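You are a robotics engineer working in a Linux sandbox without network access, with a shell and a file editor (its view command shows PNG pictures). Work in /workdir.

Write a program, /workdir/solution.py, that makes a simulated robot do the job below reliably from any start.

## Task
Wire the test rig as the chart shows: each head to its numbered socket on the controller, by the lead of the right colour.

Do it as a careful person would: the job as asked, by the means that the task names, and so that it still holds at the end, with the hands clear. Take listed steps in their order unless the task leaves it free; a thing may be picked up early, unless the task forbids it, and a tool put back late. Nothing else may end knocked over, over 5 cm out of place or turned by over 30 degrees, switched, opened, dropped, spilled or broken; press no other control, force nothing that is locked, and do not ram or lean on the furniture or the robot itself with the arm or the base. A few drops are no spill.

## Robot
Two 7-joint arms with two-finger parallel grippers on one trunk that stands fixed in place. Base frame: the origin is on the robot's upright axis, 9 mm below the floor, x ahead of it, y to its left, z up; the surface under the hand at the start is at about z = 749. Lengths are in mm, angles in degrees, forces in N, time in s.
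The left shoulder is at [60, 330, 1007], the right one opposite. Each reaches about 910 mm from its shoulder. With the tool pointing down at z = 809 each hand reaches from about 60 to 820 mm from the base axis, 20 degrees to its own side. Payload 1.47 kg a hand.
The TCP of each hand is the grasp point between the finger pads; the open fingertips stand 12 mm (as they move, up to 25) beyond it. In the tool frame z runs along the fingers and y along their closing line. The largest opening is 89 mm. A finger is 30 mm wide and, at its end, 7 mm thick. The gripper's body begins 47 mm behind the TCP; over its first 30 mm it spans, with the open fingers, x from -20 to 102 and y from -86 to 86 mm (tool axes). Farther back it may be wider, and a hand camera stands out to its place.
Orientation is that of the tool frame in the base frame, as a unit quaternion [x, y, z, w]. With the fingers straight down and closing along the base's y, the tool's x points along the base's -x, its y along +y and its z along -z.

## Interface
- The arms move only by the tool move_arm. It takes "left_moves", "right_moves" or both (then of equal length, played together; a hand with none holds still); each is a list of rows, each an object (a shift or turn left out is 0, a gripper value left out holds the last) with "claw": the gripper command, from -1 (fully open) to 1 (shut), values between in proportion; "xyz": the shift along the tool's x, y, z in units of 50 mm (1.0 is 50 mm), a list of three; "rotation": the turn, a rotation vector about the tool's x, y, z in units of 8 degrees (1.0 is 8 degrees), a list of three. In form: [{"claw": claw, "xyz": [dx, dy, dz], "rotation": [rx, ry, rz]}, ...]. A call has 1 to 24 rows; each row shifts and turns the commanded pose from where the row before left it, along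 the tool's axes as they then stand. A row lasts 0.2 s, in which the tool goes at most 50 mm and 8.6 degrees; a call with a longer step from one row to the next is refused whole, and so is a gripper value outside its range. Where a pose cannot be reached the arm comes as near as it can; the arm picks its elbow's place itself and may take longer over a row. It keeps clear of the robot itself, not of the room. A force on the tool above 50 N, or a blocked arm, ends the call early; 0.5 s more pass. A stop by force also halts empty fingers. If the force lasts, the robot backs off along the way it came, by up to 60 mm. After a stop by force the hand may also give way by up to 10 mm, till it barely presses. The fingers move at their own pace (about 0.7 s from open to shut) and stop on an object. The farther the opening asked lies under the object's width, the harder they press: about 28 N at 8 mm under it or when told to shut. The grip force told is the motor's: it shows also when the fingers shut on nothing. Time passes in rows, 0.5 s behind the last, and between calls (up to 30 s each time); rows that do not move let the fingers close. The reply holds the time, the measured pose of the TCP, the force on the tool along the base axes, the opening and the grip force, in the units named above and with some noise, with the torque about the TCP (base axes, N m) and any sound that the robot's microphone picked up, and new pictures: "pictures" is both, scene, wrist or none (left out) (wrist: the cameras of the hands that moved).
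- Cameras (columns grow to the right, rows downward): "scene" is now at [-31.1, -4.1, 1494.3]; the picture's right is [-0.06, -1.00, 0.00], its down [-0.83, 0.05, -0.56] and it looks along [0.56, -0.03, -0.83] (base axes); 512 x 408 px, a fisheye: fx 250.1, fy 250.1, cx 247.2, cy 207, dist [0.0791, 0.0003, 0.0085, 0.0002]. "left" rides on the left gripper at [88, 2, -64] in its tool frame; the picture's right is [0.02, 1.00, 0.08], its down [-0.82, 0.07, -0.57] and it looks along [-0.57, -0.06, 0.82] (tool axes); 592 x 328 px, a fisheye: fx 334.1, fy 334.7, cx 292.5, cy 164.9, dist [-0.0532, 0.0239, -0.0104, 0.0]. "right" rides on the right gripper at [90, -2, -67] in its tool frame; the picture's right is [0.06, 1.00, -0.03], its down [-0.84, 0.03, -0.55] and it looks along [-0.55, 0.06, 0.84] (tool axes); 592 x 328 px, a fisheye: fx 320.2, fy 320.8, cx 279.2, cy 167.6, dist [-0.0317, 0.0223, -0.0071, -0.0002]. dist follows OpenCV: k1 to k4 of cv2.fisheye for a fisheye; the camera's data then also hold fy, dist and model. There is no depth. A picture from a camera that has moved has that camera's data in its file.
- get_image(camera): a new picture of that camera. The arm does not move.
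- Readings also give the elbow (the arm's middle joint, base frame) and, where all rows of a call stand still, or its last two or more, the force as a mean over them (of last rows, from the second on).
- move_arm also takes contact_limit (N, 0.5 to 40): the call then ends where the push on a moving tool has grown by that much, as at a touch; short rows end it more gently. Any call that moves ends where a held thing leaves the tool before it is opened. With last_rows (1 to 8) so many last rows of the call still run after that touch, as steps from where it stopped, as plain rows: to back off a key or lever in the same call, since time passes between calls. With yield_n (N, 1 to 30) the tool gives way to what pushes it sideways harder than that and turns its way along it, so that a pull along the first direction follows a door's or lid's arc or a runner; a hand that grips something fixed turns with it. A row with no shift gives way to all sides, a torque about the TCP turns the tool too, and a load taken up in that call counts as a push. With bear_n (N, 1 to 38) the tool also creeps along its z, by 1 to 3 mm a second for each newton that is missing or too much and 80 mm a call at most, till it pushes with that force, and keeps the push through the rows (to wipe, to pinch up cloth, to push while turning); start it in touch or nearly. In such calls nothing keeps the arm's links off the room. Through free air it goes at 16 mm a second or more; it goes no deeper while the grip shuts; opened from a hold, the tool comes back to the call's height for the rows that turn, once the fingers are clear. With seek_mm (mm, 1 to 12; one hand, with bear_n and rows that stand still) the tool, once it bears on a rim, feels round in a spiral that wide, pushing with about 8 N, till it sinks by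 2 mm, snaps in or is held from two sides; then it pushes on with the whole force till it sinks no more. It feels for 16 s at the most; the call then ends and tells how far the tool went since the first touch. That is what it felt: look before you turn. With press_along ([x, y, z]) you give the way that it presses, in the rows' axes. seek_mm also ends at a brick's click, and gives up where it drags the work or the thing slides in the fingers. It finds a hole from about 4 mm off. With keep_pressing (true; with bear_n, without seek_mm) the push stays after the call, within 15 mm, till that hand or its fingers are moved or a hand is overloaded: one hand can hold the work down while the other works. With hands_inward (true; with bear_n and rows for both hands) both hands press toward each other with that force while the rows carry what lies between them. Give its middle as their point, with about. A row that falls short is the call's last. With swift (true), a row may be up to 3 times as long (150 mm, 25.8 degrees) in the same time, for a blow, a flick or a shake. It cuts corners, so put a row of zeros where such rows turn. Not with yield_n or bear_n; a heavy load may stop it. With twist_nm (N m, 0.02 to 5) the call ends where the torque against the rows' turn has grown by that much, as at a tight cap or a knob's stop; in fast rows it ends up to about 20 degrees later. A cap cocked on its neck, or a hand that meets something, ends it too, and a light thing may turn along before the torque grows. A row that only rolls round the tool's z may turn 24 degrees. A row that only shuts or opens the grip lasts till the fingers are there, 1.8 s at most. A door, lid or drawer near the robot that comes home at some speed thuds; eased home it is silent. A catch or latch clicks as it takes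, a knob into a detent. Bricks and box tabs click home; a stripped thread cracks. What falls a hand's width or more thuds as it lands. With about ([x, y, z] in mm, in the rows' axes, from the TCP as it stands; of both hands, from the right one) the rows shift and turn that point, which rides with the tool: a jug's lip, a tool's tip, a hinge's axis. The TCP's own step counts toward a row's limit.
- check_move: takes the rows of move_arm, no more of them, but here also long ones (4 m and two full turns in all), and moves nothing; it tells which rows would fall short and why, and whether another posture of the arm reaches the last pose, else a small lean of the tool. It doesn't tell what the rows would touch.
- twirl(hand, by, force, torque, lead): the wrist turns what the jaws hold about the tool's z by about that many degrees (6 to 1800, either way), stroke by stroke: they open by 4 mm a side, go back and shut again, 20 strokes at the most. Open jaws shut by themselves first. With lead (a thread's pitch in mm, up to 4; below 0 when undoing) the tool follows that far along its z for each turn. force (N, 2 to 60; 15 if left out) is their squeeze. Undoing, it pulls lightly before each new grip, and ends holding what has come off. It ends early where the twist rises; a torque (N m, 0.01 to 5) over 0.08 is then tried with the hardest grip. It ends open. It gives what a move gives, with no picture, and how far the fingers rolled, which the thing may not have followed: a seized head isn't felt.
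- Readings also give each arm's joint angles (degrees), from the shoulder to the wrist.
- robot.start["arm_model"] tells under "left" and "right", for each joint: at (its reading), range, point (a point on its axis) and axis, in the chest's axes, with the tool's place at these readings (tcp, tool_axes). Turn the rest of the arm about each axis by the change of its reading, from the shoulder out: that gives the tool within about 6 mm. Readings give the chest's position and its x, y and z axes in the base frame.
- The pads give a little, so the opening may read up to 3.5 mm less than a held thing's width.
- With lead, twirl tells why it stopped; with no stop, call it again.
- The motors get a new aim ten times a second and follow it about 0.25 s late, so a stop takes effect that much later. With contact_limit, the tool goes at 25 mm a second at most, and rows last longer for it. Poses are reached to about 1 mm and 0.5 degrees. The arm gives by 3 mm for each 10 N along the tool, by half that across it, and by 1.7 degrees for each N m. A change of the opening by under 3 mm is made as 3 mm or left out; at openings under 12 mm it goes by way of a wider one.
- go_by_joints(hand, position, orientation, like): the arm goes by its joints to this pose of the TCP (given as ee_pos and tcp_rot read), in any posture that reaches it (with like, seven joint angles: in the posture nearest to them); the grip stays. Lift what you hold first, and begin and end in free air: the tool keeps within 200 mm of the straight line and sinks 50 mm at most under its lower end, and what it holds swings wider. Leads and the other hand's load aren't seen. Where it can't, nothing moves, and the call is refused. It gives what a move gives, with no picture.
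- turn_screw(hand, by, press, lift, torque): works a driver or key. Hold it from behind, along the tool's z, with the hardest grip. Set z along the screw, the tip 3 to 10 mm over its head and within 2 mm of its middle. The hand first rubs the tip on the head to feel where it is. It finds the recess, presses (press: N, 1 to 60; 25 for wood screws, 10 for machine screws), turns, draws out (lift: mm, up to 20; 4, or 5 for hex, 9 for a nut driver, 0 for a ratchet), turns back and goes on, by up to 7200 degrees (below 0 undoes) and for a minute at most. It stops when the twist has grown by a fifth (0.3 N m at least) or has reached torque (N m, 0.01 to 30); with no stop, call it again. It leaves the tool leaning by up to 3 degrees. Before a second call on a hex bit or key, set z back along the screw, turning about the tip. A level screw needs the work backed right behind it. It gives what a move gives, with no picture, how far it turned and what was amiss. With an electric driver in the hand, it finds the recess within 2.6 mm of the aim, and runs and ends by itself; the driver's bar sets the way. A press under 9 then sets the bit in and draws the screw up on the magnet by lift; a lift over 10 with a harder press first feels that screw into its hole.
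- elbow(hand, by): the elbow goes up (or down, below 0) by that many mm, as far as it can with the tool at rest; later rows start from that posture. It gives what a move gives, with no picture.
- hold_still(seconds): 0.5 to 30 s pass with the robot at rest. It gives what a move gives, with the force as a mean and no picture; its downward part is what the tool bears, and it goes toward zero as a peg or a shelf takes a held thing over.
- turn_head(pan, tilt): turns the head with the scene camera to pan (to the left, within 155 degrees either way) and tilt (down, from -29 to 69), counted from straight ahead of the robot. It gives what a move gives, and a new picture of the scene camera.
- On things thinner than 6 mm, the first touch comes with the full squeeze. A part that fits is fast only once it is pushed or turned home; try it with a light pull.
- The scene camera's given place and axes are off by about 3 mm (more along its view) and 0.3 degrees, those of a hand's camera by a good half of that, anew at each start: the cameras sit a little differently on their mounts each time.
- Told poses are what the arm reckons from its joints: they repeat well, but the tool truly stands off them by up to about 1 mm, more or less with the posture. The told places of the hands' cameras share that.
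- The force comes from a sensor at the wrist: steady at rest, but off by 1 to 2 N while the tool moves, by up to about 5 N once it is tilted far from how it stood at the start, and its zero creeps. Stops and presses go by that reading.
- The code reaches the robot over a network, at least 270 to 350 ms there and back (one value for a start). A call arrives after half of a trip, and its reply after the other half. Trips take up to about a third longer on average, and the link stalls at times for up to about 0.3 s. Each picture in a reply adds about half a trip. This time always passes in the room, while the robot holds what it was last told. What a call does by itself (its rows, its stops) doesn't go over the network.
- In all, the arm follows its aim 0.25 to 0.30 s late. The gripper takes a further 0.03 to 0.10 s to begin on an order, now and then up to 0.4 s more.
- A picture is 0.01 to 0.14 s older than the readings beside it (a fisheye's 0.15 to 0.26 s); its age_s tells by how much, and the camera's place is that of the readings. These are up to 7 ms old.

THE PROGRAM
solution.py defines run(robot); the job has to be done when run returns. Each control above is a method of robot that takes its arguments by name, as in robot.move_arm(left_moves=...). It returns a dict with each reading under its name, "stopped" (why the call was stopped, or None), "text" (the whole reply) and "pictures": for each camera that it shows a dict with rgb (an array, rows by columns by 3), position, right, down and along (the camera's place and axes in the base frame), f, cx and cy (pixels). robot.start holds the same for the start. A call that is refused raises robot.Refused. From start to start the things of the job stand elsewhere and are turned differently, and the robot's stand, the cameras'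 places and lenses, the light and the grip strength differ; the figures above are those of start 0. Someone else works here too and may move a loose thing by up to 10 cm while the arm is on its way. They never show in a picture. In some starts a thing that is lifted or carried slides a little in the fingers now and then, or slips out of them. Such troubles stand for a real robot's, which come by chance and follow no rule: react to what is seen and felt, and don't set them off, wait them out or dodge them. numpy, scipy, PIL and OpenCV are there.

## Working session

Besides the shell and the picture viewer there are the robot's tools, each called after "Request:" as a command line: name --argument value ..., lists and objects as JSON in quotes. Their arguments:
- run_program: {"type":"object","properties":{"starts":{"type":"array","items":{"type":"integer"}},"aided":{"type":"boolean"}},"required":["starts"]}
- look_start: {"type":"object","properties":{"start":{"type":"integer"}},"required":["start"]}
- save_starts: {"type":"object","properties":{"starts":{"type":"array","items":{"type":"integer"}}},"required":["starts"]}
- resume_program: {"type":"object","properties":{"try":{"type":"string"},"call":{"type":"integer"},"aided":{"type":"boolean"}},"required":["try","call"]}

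Start 0 reads:
time: 0.0
left_ee_pos: [378.7, 100.2, 1073.5]
left_tcp_rot: [0.0, 1.0, 0.0, 0.0]
left_ft_force: [0.0, 0.0, 0.0]
left_moment: [0.0, 0.0, 0.0]
left_opening: 88.8
left_finger_force: 0.0
left_joint angles: [50.2, -17.2, -12.2, 116.6, -3.6, 80.2, -140.8]
left_elbow: [44.9, 366.0, 1302.0]
right_ee_pos: [414.4, -205.9, 1041.3]
right_tcp_rot: [0.0, 1.0, -0.001, -0.001]
right_ft_force: [0.0, 0.0, 0.0]
right_moment: [0.0, 0.0, 0.0]
right_opening: 88.8
right_finger_force: 0.0
right_joint angles: [65.3, -26.5, -37.5, 124.2, -16.1, 77.9, -145.7]
right_elbow: [49.9, -428.1, 1288.1]
chest position: [-0.2, 0.0, 1007.1]
chest axes: [[1.0, -0.0002, 0.0], [0.0002, 1.0, 0.0], [0.0, 0.0, 1.0]]
head pan, tilt: [-3.3, 56.0]
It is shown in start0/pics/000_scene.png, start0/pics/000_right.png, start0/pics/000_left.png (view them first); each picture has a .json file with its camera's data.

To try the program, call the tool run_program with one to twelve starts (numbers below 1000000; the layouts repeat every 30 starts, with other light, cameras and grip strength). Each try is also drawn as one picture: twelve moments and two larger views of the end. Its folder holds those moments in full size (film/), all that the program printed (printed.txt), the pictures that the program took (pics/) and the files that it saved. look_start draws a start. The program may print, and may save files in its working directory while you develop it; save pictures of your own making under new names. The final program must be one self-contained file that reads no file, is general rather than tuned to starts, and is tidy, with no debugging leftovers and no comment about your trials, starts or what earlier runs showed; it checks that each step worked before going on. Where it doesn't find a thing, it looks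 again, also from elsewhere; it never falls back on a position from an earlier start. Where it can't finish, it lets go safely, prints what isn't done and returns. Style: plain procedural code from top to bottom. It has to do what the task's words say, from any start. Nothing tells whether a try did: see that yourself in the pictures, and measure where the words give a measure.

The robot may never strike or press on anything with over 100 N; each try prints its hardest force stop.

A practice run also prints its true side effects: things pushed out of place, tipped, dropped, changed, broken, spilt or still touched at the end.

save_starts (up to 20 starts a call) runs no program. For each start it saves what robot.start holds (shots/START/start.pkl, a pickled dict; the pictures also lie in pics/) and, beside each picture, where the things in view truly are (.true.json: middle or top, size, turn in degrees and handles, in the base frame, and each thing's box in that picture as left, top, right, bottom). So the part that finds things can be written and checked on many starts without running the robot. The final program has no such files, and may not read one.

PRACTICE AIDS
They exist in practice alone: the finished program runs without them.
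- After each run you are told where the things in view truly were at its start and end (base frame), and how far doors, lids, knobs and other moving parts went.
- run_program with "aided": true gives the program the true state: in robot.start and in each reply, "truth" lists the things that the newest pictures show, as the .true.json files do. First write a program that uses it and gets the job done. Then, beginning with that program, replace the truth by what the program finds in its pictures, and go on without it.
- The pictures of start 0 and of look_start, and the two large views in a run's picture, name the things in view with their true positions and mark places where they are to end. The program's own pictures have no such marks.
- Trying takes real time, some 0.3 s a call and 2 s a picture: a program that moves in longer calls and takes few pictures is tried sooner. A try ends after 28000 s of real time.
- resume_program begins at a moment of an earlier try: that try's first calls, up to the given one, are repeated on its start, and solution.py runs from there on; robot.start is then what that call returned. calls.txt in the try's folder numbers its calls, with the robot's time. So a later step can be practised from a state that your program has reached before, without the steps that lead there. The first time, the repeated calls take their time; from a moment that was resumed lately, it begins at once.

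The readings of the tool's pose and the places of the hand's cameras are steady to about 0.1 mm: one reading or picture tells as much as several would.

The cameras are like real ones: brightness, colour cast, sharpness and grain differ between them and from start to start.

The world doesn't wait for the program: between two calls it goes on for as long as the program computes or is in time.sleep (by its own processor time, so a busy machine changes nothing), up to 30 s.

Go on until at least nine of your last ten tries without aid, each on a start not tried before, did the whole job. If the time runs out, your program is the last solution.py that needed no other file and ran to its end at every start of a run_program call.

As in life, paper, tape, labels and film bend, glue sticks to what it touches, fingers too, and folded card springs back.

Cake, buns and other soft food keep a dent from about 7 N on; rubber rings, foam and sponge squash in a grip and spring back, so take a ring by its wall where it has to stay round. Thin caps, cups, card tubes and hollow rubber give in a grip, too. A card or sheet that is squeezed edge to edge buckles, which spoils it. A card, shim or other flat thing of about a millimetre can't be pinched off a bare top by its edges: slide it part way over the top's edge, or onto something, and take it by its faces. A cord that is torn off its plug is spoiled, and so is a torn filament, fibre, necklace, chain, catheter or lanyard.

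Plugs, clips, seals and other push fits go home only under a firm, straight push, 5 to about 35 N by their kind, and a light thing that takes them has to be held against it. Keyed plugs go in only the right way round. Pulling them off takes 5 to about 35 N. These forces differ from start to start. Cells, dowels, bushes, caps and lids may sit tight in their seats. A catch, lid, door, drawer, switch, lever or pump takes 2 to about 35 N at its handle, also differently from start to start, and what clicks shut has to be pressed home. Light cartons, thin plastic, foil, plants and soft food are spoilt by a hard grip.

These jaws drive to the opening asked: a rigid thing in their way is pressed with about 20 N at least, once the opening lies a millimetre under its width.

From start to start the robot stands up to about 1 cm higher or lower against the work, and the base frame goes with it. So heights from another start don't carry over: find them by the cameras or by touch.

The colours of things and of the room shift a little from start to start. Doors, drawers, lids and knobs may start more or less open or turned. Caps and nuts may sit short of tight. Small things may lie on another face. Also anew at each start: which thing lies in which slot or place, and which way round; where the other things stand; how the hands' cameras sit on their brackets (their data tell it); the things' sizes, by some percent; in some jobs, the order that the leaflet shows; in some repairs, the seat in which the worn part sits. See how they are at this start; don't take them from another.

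```bash
cd /workdir; ls -laR . | head -50; cat start0/pics/*.json; nproc; free -g; python3 -c "import cv2, numpy, scipy; print(cv2.__version__, numpy.__version__, scipy.__version__)"
```

```text
.:
total 16
drwxr-xr-x  4 agent agent 4096 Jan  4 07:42 .
drwxr-xr-x 22 root  root  4096 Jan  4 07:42 ..
drwxr-xr-x  2 agent agent 4096 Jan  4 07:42 pics
drwxr-xr-x  3 agent agent 4096 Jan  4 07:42 start0

./pics:
total 8
drwxr-xr-x 2 agent agent 4096 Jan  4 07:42 .
drwxr-xr-x 4 agent agent 4096 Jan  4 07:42 ..

./start0:
total 12
drwxr-xr-x 3 agent agent 4096 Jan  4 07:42 .
drwxr-xr-x 4 agent agent 4096 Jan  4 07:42 ..
drwxr-xr-x 2 agent agent 4096 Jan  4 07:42 pics

./start0/pics:
total 908
drwxr-xr-x 2 agent agent   4096 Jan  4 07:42 .
drwxr-xr-x 3 agent agent   4096 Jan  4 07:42 ..
-rw-r--r-- 1 agent agent    271 Jan  1  1970 000_left.json
-rw-r--r-- 1 agent agent 273421 Jan  1  1970 000_left.png
-rw-r--r-- 1 agent agent    273 Jan  1  1970 000_right.json
-rw-r--r-- 1 agent agent 288050 Jan  1  1970 000_right.png
-rw-r--r-- 1 agent agent    271 Jan  1  1970 000_scene.json
-rw-r--r-- 1 agent agent 343928 Jan  1  1970 000_scene.png
{"position": [290.7, 102.4, 1138.2], "right": [-0.0218, 0.9962, -0.0842], "down": [0.8213, 0.0659, 0.5666], "along": [0.5701, -0.0567, -0.8196], "f": 334.1, "cx": 292.5, "cy": 164.9, "fy": 334.7, "dist": [-0.0532, 0.0239, -0.0104, 0.0], "model": "fisheye", "age_s": 0.22}{"position": [323.9, -207.6, 1109.5], "right": [-0.0617, 0.9977, 0.029], "down": [0.8378, 0.036, 0.5448], "along": [0.5425, 0.0579, -0.8381], "f": 320.2, "cx": 279.2, "cy": 167.6, "fy": 320.8, "dist": [-0.0317, 0.0223, -0.0071, -0.0002], "model": "fisheye", "age_s": 0.225}{"position": [-31.1, -4.1, 1494.3], "right": [-0.0583, -0.9983, 0.0], "down": [-0.8278, 0.0484, -0.5589], "along":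 [0.5579, -0.0326, -0.8293], "f": 250.1, "cx": 247.2, "cy": 207.0, "fy": 250.1, "dist": [0.0791, 0.0003, 0.0085, 0.0002], "model": "fisheye", "age_s": 0.243}2
               total        used        free      shared  buff/cache   available
Mem:               3           0           3           0           0           3
Swap:              0           0           0
4.12.0 2.3.5 1.16.1
```

View /workdir/start0/pics/000_scene.png

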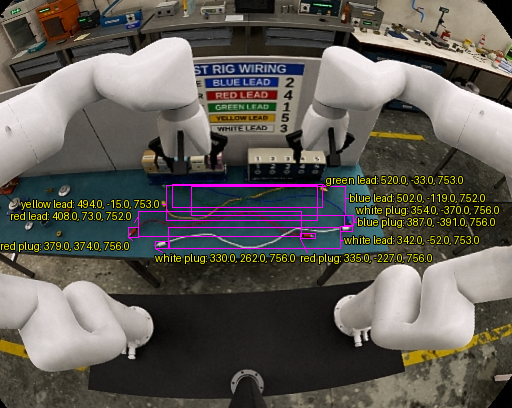

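View /workdir/start0/pics/000_right.png

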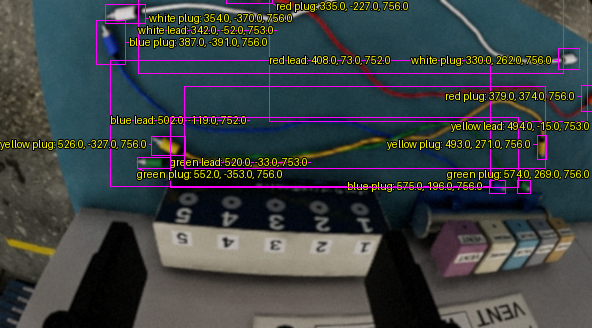

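View /workdir/start0/pics/000_left.png

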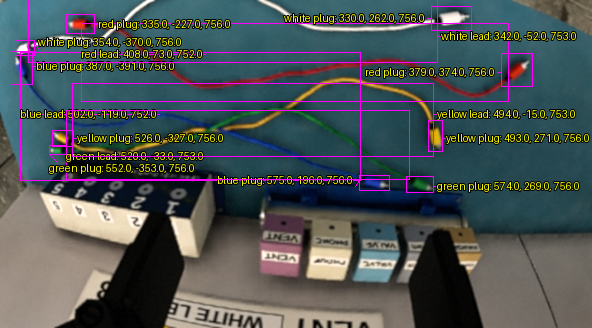

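Request:
save_starts --starts '[0,1,2,3,4,5,6,7,8,9,10,11,12,13,14,15,16,17,18,19]'

```text
shots/0: start.pkl, pics/000_scene.true.json, pics/000_right.true.json, pics/000_left.true.json
shots/1: start.pkl, pics/000_scene.true.json, pics/000_right.true.json, pics/000_left.true.json
shots/2: start.pkl, pics/000_scene.true.json, pics/000_right.true.json, pics/000_left.true.json
shots/3: start.pkl, pics/000_scene.true.json, pics/000_right.true.json, pics/000_left.true.json
shots/4: start.pkl, pics/000_scene.true.json, pics/000_right.true.json, pics/000_left.true.json
shots/5: start.pkl, pics/000_scene.true.json, pics/000_right.true.json, pics/000_left.true.json
shots/6: start.pkl, pics/000_scene.true.json, pics/000_right.true.json, pics/000_left.true.json
shots/7: start.pkl, pics/000_scene.true.json, pics/000_right.true.json, pics/000_left.true.json
shots/8: start.pkl, pics/000_scene.true.json, pics/000_right.true.json, pics/000_left.true.json
shots/9: start.pkl, pics/000_scene.true.json, pics/000_right.true.json, pics/000_left.true.json
shots/10: start.pkl, pics/000_scene.true.json, pics/000_right.true.json, pics/000_left.true.json
shots/11: start.pkl, pics/000_scene.true.json, pics/000_right.true.json, pics/000_left.true.json
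shots/12: start.pkl, pics/000_scene.true.json, pics/000_right.true.json, pics/000_left.true.json
shots/13: start.pkl, pics/000_scene.true.json, pics/000_right.true.json, pics/000_left.true.json
shots/14: start.pkl, pics/000_scene.true.json, pics/000_right.true.json, pics/000_left.true.json
shots/15: start.pkl, pics/000_scene.true.json, pics/000_right.true.json, pics/000_left.true.json
shots/16: start.pkl, pics/000_scene.true.json, pics/000_right.true.json, pics/000_left.true.json
shots/17: start.pkl, pics/000_scene.true.json, pics/000_right.true.json, pics/000_left.true.json
shots/18: start.pkl, pics/000_scene.true.json, pics/000_right.true.json, pics/000_left.true.json
shots/19: start.pkl, pics/000_scene.true.json, pics/000_right.true.json, pics/000_left.true.json
```

Request:
look_start --start 1

```text
time: 0.0
left_ee_pos: [449.5, 287.9, 1051.0]
left_tcp_rot: [0.0, 1.0, 0.001, -0.001]
left_ft_force: [0.0, 0.0, 0.0]
left_moment: [0.0, 0.0, 0.0]
left_opening: 88.7
left_finger_force: 0.0
left_joint angles: [92.5, -49.8, -58.2, 117.1, -40.6, 93.8, -136.8]
left_elbow: [114.1, 534.1, 1217.0]
right_ee_pos: [382.9, -81.4, 1121.5]
right_tcp_rot: [0.001, 1.0, 0.0, 0.0]
right_ft_force: [0.0, 0.0, 0.0]
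right_moment: [0.0, 0.0, 0.0]
right_opening: 88.7
right_finger_force: 0.1
right_joint angles: [43.7, -12.9, -5.2, 105.1, -1.2, 87.7, -141.3]
right_elbow: [53.1, -343.1, 1304.2]
chest position: [0.1, 0.0, 1007.0]
chest axes: [[1.0, -0.0004, 0.0], [0.0004, 1.0, 0.0], [0.0, 0.0, 1.0]]
head pan, tilt: [3.3, 57.8]
pictures: runs/002_start1/pics/000_scene.png, runs/002_start1/pics/000_right.png, runs/002_start1/pics/000_left.png
```

```bash
cd /workdir; cat shots/0/pics/000_scene.true.json; echo; python3 -c "
import pickle
d=pickle.load(open('shots/0/start.pkl','rb'))
for k,v in d.items():
    if k=='pictures':
        for c,p in v.items(): print(c,{a:(b if a!='rgb' else b.shape) for a,b in p.items()})
    else: print(k,repr(v))
"
```

```text
{"time_s": 0.0, "things": [{"name": "blue lead", "centre": [502.0, -119.0, 752.0], "corners": [[434.0, -372.0, 754.0], [570.0, 175.0, 756.0], [570.0, 175.0, 756.0], [408.0, -384.0, 756.0]], "top_z": 756.0, "box": [191, 186, 345, 215]}, {"name": "blue plug", "centre": [575.0, 196.0, 756.0], "size": [14.0, 14.0, 48.0], "yaw": 166.0, "tilt": 90, "foot_top_z": [748.0, 764.0]}, {"name": "blue plug", "centre": [387.0, -391.0, 756.0], "size": [14.0, 14.0, 48.0], "yaw": -70.0, "tilt": 90, "foot_top_z": [748.0, 764.0], "box": [344, 215, 353, 225]}, {"name": "red lead", "centre": [408.0, 73.0, 752.0], "corners": [[340.0, -205.0, 756.0], [416.0, 339.0, 754.0], [396.0, 359.0, 756.0], [340.0, -205.0, 756.0]], "top_z": 756.0, "box": [138, 211, 301, 236]}, {"name": "red plug", "centre": [379.0, 374.0, 756.0], "size": [14.0, 14.0, 48.0], "yaw": -132.0, "tilt": 90, "foot_top_z": [748.0, 764.0], "box": [128, 227, 138, 237]}, {"name": "red plug", "centre": [335.0, -227.0, 756.0], "size": [14.0, 14.0, 48.0], "yaw": 169.0, "tilt": 90, "foot_top_z": [748.0,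 764.0], "box": [300, 233, 315, 238]}, {"name": "green lead", "centre": [520.0, -33.0, 753.0], "corners": [[552.0, -330.0, 756.0], [552.0, -330.0, 756.0], [566.0, 248.0, 756.0], [566.0, 248.0, 756.0]], "top_z": 758.0, "box": [172, 184, 322, 207]}, {"name": "green plug", "centre": [574.0, 269.0, 756.0], "size": [14.0, 14.0, 48.0], "yaw": 159.0, "tilt": 90, "foot_top_z": [748.0, 764.0]}, {"name": "green plug", "centre": [552.0, -353.0, 756.0], "size": [14.0, 14.0, 48.0], "yaw": 0.0, "tilt": 90, "foot_top_z": [748.0, 764.0]}, {"name": "yellow lead", "centre": [494.0, -15.0, 753.0], "corners": [[536.0, -307.0, 756.0], [536.0, -307.0, 756.0], [473.0, 261.0, 756.0], [446.0, 242.0, 754.0]], "top_z": 757.0, "box": [166, 185, 317, 220]}, {"name": "yellow plug", "centre": [493.0, 271.0, 756.0], "size": [14.0, 14.0, 48.0], "yaw": -62.0, "tilt": 90, "foot_top_z": [748.0, 764.0]}, {"name": "yellow plug", "centre": [526.0, -327.0, 756.0], "size": [14.0, 14.0, 48.0], "yaw": -33.0, "tilt": 89, "foot_top_z": [747.0, 764.0]}, {"name": "white lead", "centre": [342.0, -52.0, 753.0], "corners": [[352.0, -348.0, 756.0], [352.0, -348.0, 756.0], [337.0, 241.0, 756.0], [337.0, 241.0, 756.0]], "top_z": 756.0, "box": [168, 227, 340, 248]}, {"name": "white plug", "centre": [330.0, 262.0, 756.0], "size": [14.0, 14.0, 48.0], "yaw": -161.0, "tilt": 90, "foot_top_z": [748.0, 764.0], "box": [155, 241, 169, 248]}, {"name": "white plug", "centre": [354.0, -370.0, 756.0], "size": [14.0, 14.0, 48.0], "yaw": 3.0, "tilt": 90, "foot_top_z": [748.0, 764.0], "box": [340, 226, 352, 231]}]}
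stopped None
text 'time: 0.0\nleft_ee_pos: [378.7, 100.2, 1073.5]\nleft_tcp_rot: [0.0, 1.0, 0.0, 0.0]\nleft_ft_force: [0.0, 0.0, 0.0]\nleft_moment: [0.0, 0.0, 0.0]\nleft_opening: 88.8\nleft_finger_force: 0.0\nleft_joint angles: [50.2, -17.2, -12.2, 116.6, -3.6, 80.2, -140.8]\nleft_elbow: [44.9, 366.0, 1302.0]\nright_ee_pos: [414.4, -205.9, 1041.3]\nright_tcp_rot: [0.0, 1.0, -0.001, -0.001]\nright_ft_force: [0.0, 0.0, 0.0]\nright_moment: [0.0, 0.0, 0.0]\nright_opening: 88.8\nright_finger_force: 0.0\nright_joint angles: [65.3, -26.5, -37.5, 124.2, -16.1, 77.9, -145.7]\nright_elbow: [49.9, -428.1, 1288.1]\nchest position: [-0.2, 0.0, 1007.1]\nchest axes: [[1.0, -0.0002, 0.0], [0.0002, 1.0, 0.0], [0.0, 0.0, 1.0]]\nhead pan, tilt: [-3.3, 56.0]'
time 0.0
left_ee_pos [378.7, 100.2, 1073.5]
left_tcp_rot [0.0, 1.0, 0.0, 0.0]
left_ft_force [0.0, 0.0, 0.0]
left_moment [0.0, 0.0, 0.0]
left_opening 88.8
left_finger_force 0.0
left_joint angles [50.2, -17.2, -12.2, 116.6, -3.6, 80.2, -140.8]
left_elbow [44.9, 366.0, 1302.0]
right_ee_pos [414.4, -205.9, 1041.3]
right_tcp_rot [0.0, 1.0, -0.001, -0.001]
right_ft_force [0.0, 0.0, 0.0]
right_moment [0.0, 0.0, 0.0]
right_opening 88.8
right_finger_force 0.0
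right_joint angles [65.3, -26.5, -37.5, 124.2, -16.1, 77.9, -145.7]
right_elbow [49.9, -428.1, 1288.1]
chest position [-0.2, 0.0, 1007.1]
chest axes [[1.0, -0.0002, 0.0], [0.0002, 1.0, 0.0], [0.0, 0.0, 1.0]]
head pan, tilt [-3.3, 56.0]
scene {'position': array([ -31.1,   -4.1, 1494.3]), 'right': array([-0.0583, -0.9983,  0.    ]), 'down': array([-0.8278,  0.0484, -0.5589]), 'along': array([ 0.5579, -0.0326, -0.8293]), 'f': 250.1, 'cx': 247.2, 'cy': 207.0, 'fy': 250.1, 'dist': array([0.0791, 0.0003, 0.0085, 0.0002]), 'model': 'fisheye', 'age_s': 0.243, 'rgb': (408, 512, 3)}
right {'position': array([ 323.9, -207.6, 1109.5]), 'right': array([-0.0617,  0.9977,  0.029 ]), 'down': array([0.8378, 0.036 , 0.5448]), 'along': array([ 0.5425,  0.0579, -0.8381]), 'f': 320.2, 'cx': 279.2, 'cy': 167.6, 'fy': 320.8, 'dist': array([-0.0317,  0.0223, -0.0071, -0.0002]), 'model': 'fisheye', 'age_s': 0.225, 'rgb': (328, 592, 3)}
left {'position': array([ 290.7,  102.4, 1138.2]), 'right': array([-0.0218,  0.9962, -0.0842]), 'down': array([0.8213, 0.0659, 0.5666]), 'along': array([ 0.5701, -0.0567, -0.8196]), 'f': 334.1, 'cx': 292.5, 'cy': 164.9, 'fy': 334.7, 'dist': array([-0.0532,  0.0239, -0.0104,  0.    ]), 'model': 'fisheye', 'age_s': 0.22, 'rgb': (328, 592, 3)}
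arm_model {'left': {'at': [50.23, -17.15, -12.25, 116.57, -3.62, 80.2, -140.84], 'range': [[-175.0, 175.0], [-116.0, 118.0], [-175.0, 175.0], [-3.0, 181.0], [-175.0, 175.0], [-95.0, 178.0], [-175.0, 175.0]], 'point': [[60.0, 330.0, 0.0], [60.0, 330.0, 0.0], [4.7, 396.4, 280.0], [44.6, 365.9, 295.1], [319.7, 148.4, 313.3], [319.7, 148.4, 313.3], [378.7, 100.3, 216.3]], 'axis': [[0.0, 0.0, -1.0], [0.7687, 0.6397, 0.0], [0.1887, -0.2267, -0.9555], [0.6215, 0.7809, -0.0626], [-0.7644, 0.622, 0.1695], [0.6311, 0.7757, -0.0004], [-0.0003, 0.0008, 1.0]], 'slides': [False, False, False, False, False, False, False], 'tcp': [378.8, 100.2, 66.5], 'tool_axes': [[-1.0, -0.0005, -0.0003], [-0.0005, 1.0, -0.0008], [0.0003, -0.0008, -1.0]]}, 'right': {'at': [65.27, -26.45, -37.49, 124.24, -16.13, 77.87, -145.73], 'range': [[-175.0, 175.0], [-116.0, 118.0], [-175.0, 175.0], [-3.0, 181.0], [-175.0, 175.0], [-95.0, 178.0], [-175.0, 175.0]], 'point': [[60.0, -330.0, 0.0], [60.0, -330.0, 0.0], [5.4, -448.5, 262.3], [50.0, -428.0, 280.9], [351.7, -248.4, 281.2], [351.7, -248.4, 281.2], [414.4, -205.7, 184.1]], 'axis': [[0.0, 0.0, 1.0], [-0.9083, 0.4184, 0.0], [-0.1864, -0.4046, 0.8953], [-0.4927, 0.8269, 0.2711], [0.8076, 0.5505, -0.2115], [-0.5633, 0.8262, -0.0004], [-0.0009, -0.0011, -1.0]], 'slides': [False, False, False, False, False, False, False], 'tcp': [414.3, -205.8, 34.3], 'tool_axes': [[-1.0, -0.0002, 0.0009], [-0.0002, 1.0, -0.0011], [-0.0009, -0.0011, -1.0]]}}
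```

```bash
cd /workdir; mkdir -p tmp; cat > tmp/mont.py <<'E'
import pickle,cv2,numpy as np,sys
ims=[]
for s in map(int,sys.argv[2:]):
    d=pickle.load(open(f'shots/{s}/start.pkl','rb'))
    im=d['pictures']['scene']['rgb'][30:290,90:420,::-1]
    ims.append(cv2.resize(im,None,fx=2.5,fy=2.5,interpolation=cv2.INTER_CUBIC))
cv2.imwrite(sys.argv[1],np.vstack([np.hstack(ims[i:i+2]) for i in range(0,len(ims),2)]))
E
python3 tmp/mont.py tmp/a.png 0 1 2 3
```

```text
(no output)
```

View /workdir/tmp/a.png

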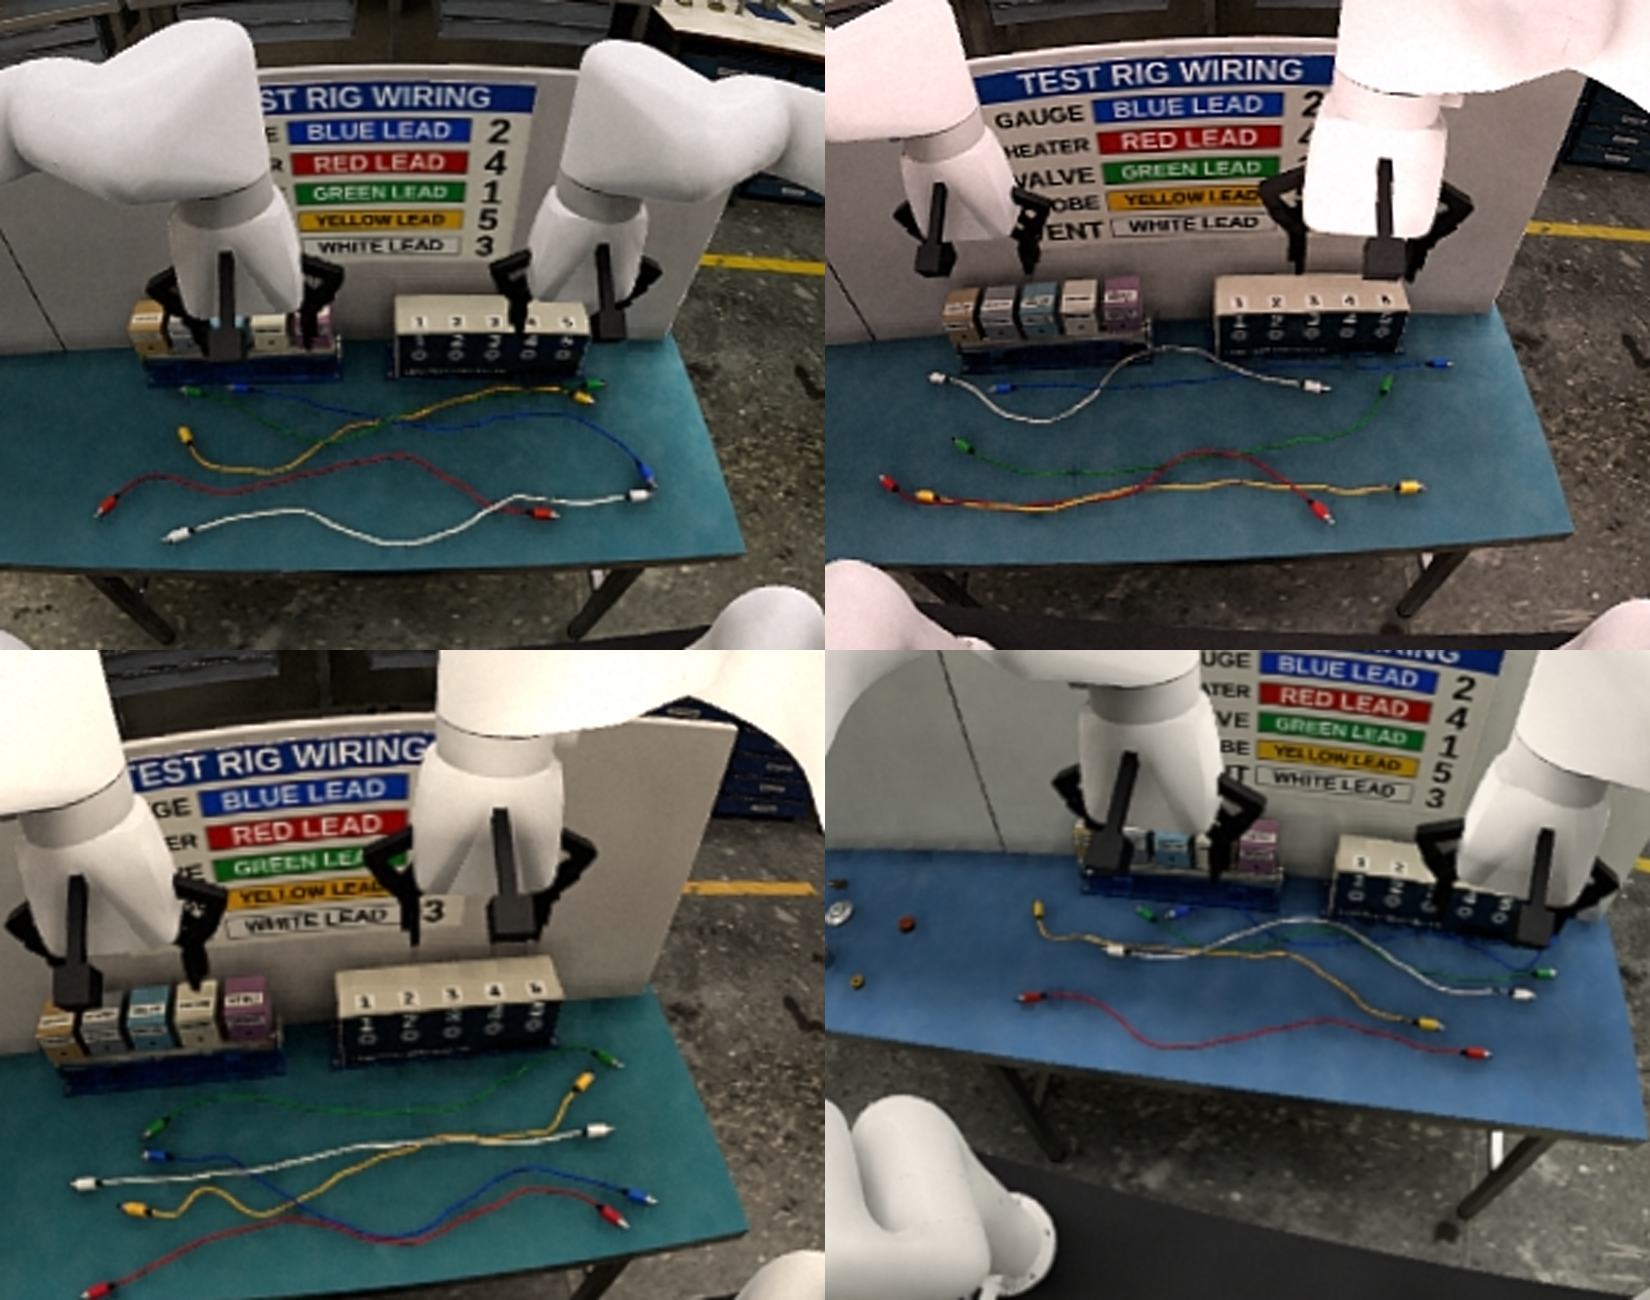

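Request:
save_starts --starts '[20,21,22,23,24,25,26,27,28,29]'

```text
shots/20: start.pkl, pics/000_scene.true.json, pics/000_right.true.json, pics/000_left.true.json
shots/21: start.pkl, pics/000_scene.true.json, pics/000_right.true.json, pics/000_left.true.json
shots/22: start.pkl, pics/000_scene.true.json, pics/000_right.true.json, pics/000_left.true.json
shots/23: start.pkl, pics/000_scene.true.json, pics/000_right.true.json, pics/000_left.true.json
shots/24: start.pkl, pics/000_scene.true.json, pics/000_right.true.json, pics/000_left.true.json
shots/25: start.pkl, pics/000_scene.true.json, pics/000_right.true.json, pics/000_left.true.json
shots/26: start.pkl, pics/000_scene.true.json, pics/000_right.true.json, pics/000_left.true.json
shots/27: start.pkl, pics/000_scene.true.json, pics/000_right.true.json, pics/000_left.true.json
shots/28: start.pkl, pics/000_scene.true.json, pics/000_right.true.json, pics/000_left.true.json
shots/29: start.pkl, pics/000_scene.true.json, pics/000_right.true.json, pics/000_left.true.json
```

```bash
cd /workdir; cat > tmp/mont.py <<'E'
import pickle,cv2,numpy as np,sys
ims=[]
for s in map(int,sys.argv[2:]):
    d=pickle.load(open(f'shots/{s}/start.pkl','rb'))
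    im=d['pictures']['scene']['rgb'][10:310,70:440,::-1]
    im=cv2.resize(im,None,fx=1.35,fy=1.35,interpolation=cv2.INTER_CUBIC)
    cv2.putText(im,str(s),(5,25),0,1,(0,255,255),2)
    ims.append(im)
cv2.imwrite(sys.argv[1],np.vstack([np.hstack(ims[i:i+4]) for i in range(0,len(ims),4)]))
E
python3 tmp/mont.py tmp/a.png 4 5 6 7 8 9 10 11 12 13 14 15 16 17 18 19
python3 - <<'E'
import json,glob
names=set()
for s in range(20):
    T={}
    for c in ['scene','left','right']:
        for t in json.load(open(f'/workdir/shots/{s}/pics/000_{c}.true.json'))['things']:
            names.add(t['name'])
            if 'plug' in t['name']: T[(t['name'],tuple(t['centre']))]=t
    print(s,list(T.values())[0]['size'],' '.join(f"{k[0][0]}({k[1][0]:.0f},{k[1][1]:.0f},{k[1][2]:.0f},{t['yaw']:.0f},{t.get('tilt')})" for k,t in T.items()))
print(names)
E
```

```text
0 [14.0, 14.0, 48.0] b(575,196,756,166,90) b(387,-391,756,-70,90) r(379,374,756,-132,90) r(335,-227,756,169,90) g(574,269,756,159,90) g(552,-353,756,0,90) y(493,271,756,-62,90) y(526,-327,756,-33,89) w(330,262,756,-161,90) w(354,-370,756,3,90)
1 [13.0, 13.0, 46.0] b(489,369,756,-172,90) b(569,-284,756,4,90) r(321,504,756,-30,90) r(317,-94,756,-45,90) g(389,404,756,-28,90) g(525,-195,756,-113,90) y(306,438,756,174,90) y(357,-215,756,5,90) w(506,483,756,172,90) w(513,-89,756,-11,90)
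2 [14.0, 14.0, 49.0] b(407,260,751,-11,90) b(301,-335,751,152,90) r(227,319,751,22,90) r(279,-294,751,-46,90) g(447,267,751,-139,90) g(513,-347,751,-38,90) y(333,281,751,-13,90) y(478,-303,751,-137,90) w(370,354,751,-177,90) w(400,-304,751,2,90)
3 [14.0, 14.0, 49.0] b(600,270,746,-109,88) b(703,-311,745,60,90) r(398,433,745,-161,90) r(458,-194,745,-172,90) g(586,320,745,153,90) g(630,-298,745,18,90) y(560,494,745,-60,90) y(488,-122,745,-178,90) w(507,341,745,-179,90) w(579,-260,745,7,90)
4 [13.0, 13.0, 46.0] b(410,276,745,-159,90) b(440,-330,745,-30,90) r(254,304,745,-1,90) r(258,-303,745,-160,90) g(529,357,745,-168,90) g(470,-218,746,-50,90) y(344,297,746,-18,90) y(302,-319,745,-172,90) w(387,331,745,174,90) w(322,-323,745,-6,90)
5 [13.0, 13.0, 46.0] b(337,445,738,13,90) b(414,-184,738,-24,90) r(265,470,737,-24,90) r(277,-127,738,-112,90) g(494,364,737,-178,90) g(531,-233,738,61,90) y(300,355,737,3,90) y(373,-267,737,-133,90) w(391,555,737,-7,90) w(502,-77,737,-161,90)
6 [13.0, 13.0, 47.0] b(436,355,740,-171,90) b(424,-251,740,-18,90) r(362,385,740,158,90) r(266,-240,740,171,90) g(551,419,740,-8,90) g(478,-177,740,-176,90) y(372,264,740,171,90) y(294,-349,740,-7,90) w(586,513,740,-165,90) w(515,-121,740,4,90)
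7 [14.0, 14.0, 48.0] b(444,329,739,11,90) b(565,-318,739,11,90) r(352,356,739,-133,90) r(524,-250,739,29,90) g(463,437,739,-165,90) g(557,-203,739,8,90) y(284,359,739,52,90) y(399,-221,739,163,90) w(483,536,739,-172,90) w(578,-115,739,8,90)
8 [13.0, 13.0, 46.0] b(478,254,740,-13,87) b(603,-354,739,-22,90) r(398,326,739,-36,90) r(409,-302,740,4,90) g(522,457,739,0,90) g(582,-193,740,-144,88) y(459,310,739,158,90) y(370,-277,739,-149,90) w(559,347,739,-140,90) w(478,-240,740,-78,86)
9 [13.0, 13.0, 46.0] b(559,242,740,-7,90) b(434,-384,740,164,90) r(427,307,740,-45,90) r(342,-279,740,-58,90) g(577,136,740,-20,90) g(594,-478,740,-147,90) y(493,339,740,-157,90) y(527,-277,740,-171,90) w(527,239,740,-170,90) w(582,-416,740,6,90)
10 [14.0, 14.0, 49.0] b(605,319,743,-126,89) b(582,-280,743,-35,90) r(353,469,743,-169,90) r(383,-150,743,-178,90) g(587,401,743,174,90) g(601,-216,743,-4,90) y(496,543,743,29,90) y(461,-53,744,-143,84) w(453,478,743,-140,90) w(498,-165,743,-10,90)
11 [13.0, 13.0, 48.0] b(427,398,749,15,90) b(594,-238,749,15,90) r(432,505,750,-99,84) r(337,-85,749,-24,90) g(528,276,749,-144,90) g(554,-311,749,-29,90) y(326,351,749,-133,89) y(389,-226,749,-37,90) w(407,467,749,169,90) w(443,-185,749,-179,90)
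12 [13.0, 13.0, 46.0] b(527,276,740,-159,90) b(343,-307,740,168,90) r(426,395,740,-29,90) r(393,-137,740,-127,90) g(590,428,740,-2,90) g(571,-229,740,178,90) y(614,262,740,-150,90) y(508,-322,740,-9,90) w(437,305,740,-155,90) w(401,-318,740,-30,90)
13 [14.0, 14.0, 49.0] b(579,339,756,-24,90) b(537,-243,756,-159,90) r(404,407,756,-7,90) r(387,-198,756,-160,90) g(664,338,756,175,90) g(588,-293,756,-23,90) y(568,464,756,-167,90) y(484,-151,756,-7,90) w(511,402,756,-117,90) w(429,-202,756,-15,90)
14 [13.0, 13.0, 46.0] b(462,237,739,-133,90) b(463,-363,739,174,90) r(399,442,739,-21,90) r(309,-177,739,-147,90) g(531,333,739,-11,90) g(554,-298,739,-175,90) y(413,226,739,27,90) y(442,-389,739,3,90) w(411,330,739,-56,89) w(385,-270,739,-27,90)
15 [14.0, 14.0, 48.0] b(409,393,745,177,90) b(383,-209,745,18,90) r(279,489,745,-26,90) r(298,-100,745,-153,90) g(458,407,745,-140,90) g(552,-149,745,14,90) y(348,459,745,-129,90) y(472,-149,745,-170,90) w(399,540,745,1,90) w(408,-117,745,179,90)
16 [14.0, 14.0, 49.0] b(655,305,751,169,90) b(610,-335,751,11,90) r(464,306,751,-12,90) r(473,-290,751,160,90) g(703,486,751,169,90) g(663,-145,751,12,90) y(497,279,752,178,90) y(579,-276,751,175,90) w(559,475,751,-170,90) w(541,-134,751,5,90)
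17 [14.0, 14.0, 48.0] b(401,224,742,-16,90) b(347,-404,742,-159,90) r(287,362,742,6,90) r(241,-231,742,155,88) g(499,225,742,-171,90) g(395,-347,742,-30,90) y(334,261,742,-146,90) y(287,-316,742,-17,90) w(366,382,742,-129,90) w(436,-227,742,54,90)
18 [14.0, 14.0, 48.0] b(458,278,741,-153,90) b(459,-333,741,172,90) r(357,335,741,3,90) r(383,-323,741,-175,90) g(419,383,741,-173,90) g(501,-269,741,5,90) y(303,328,741,-142,89) y(303,-267,741,-34,90) w(331,423,741,-177,90) w(594,153,764,157,11)
19 [13.0, 13.0, 47.0] b(455,308,743,-130,90) b(503,-292,743,133,90) r(290,380,743,-16,90) r(326,-183,743,-144,90) g(355,348,743,-148,90) g(448,-288,743,9,90) y(370,258,744,29,89) y(353,-321,743,179,90) w(403,467,743,-158,90) w(490,-174,743,9,90)
{'white plug', 'blue lead', 'red plug', 'yellow lead', 'green plug', 'green lead', 'blue plug', 'white lead', 'yellow plug', 'thumb nut', 'red lead'}
```

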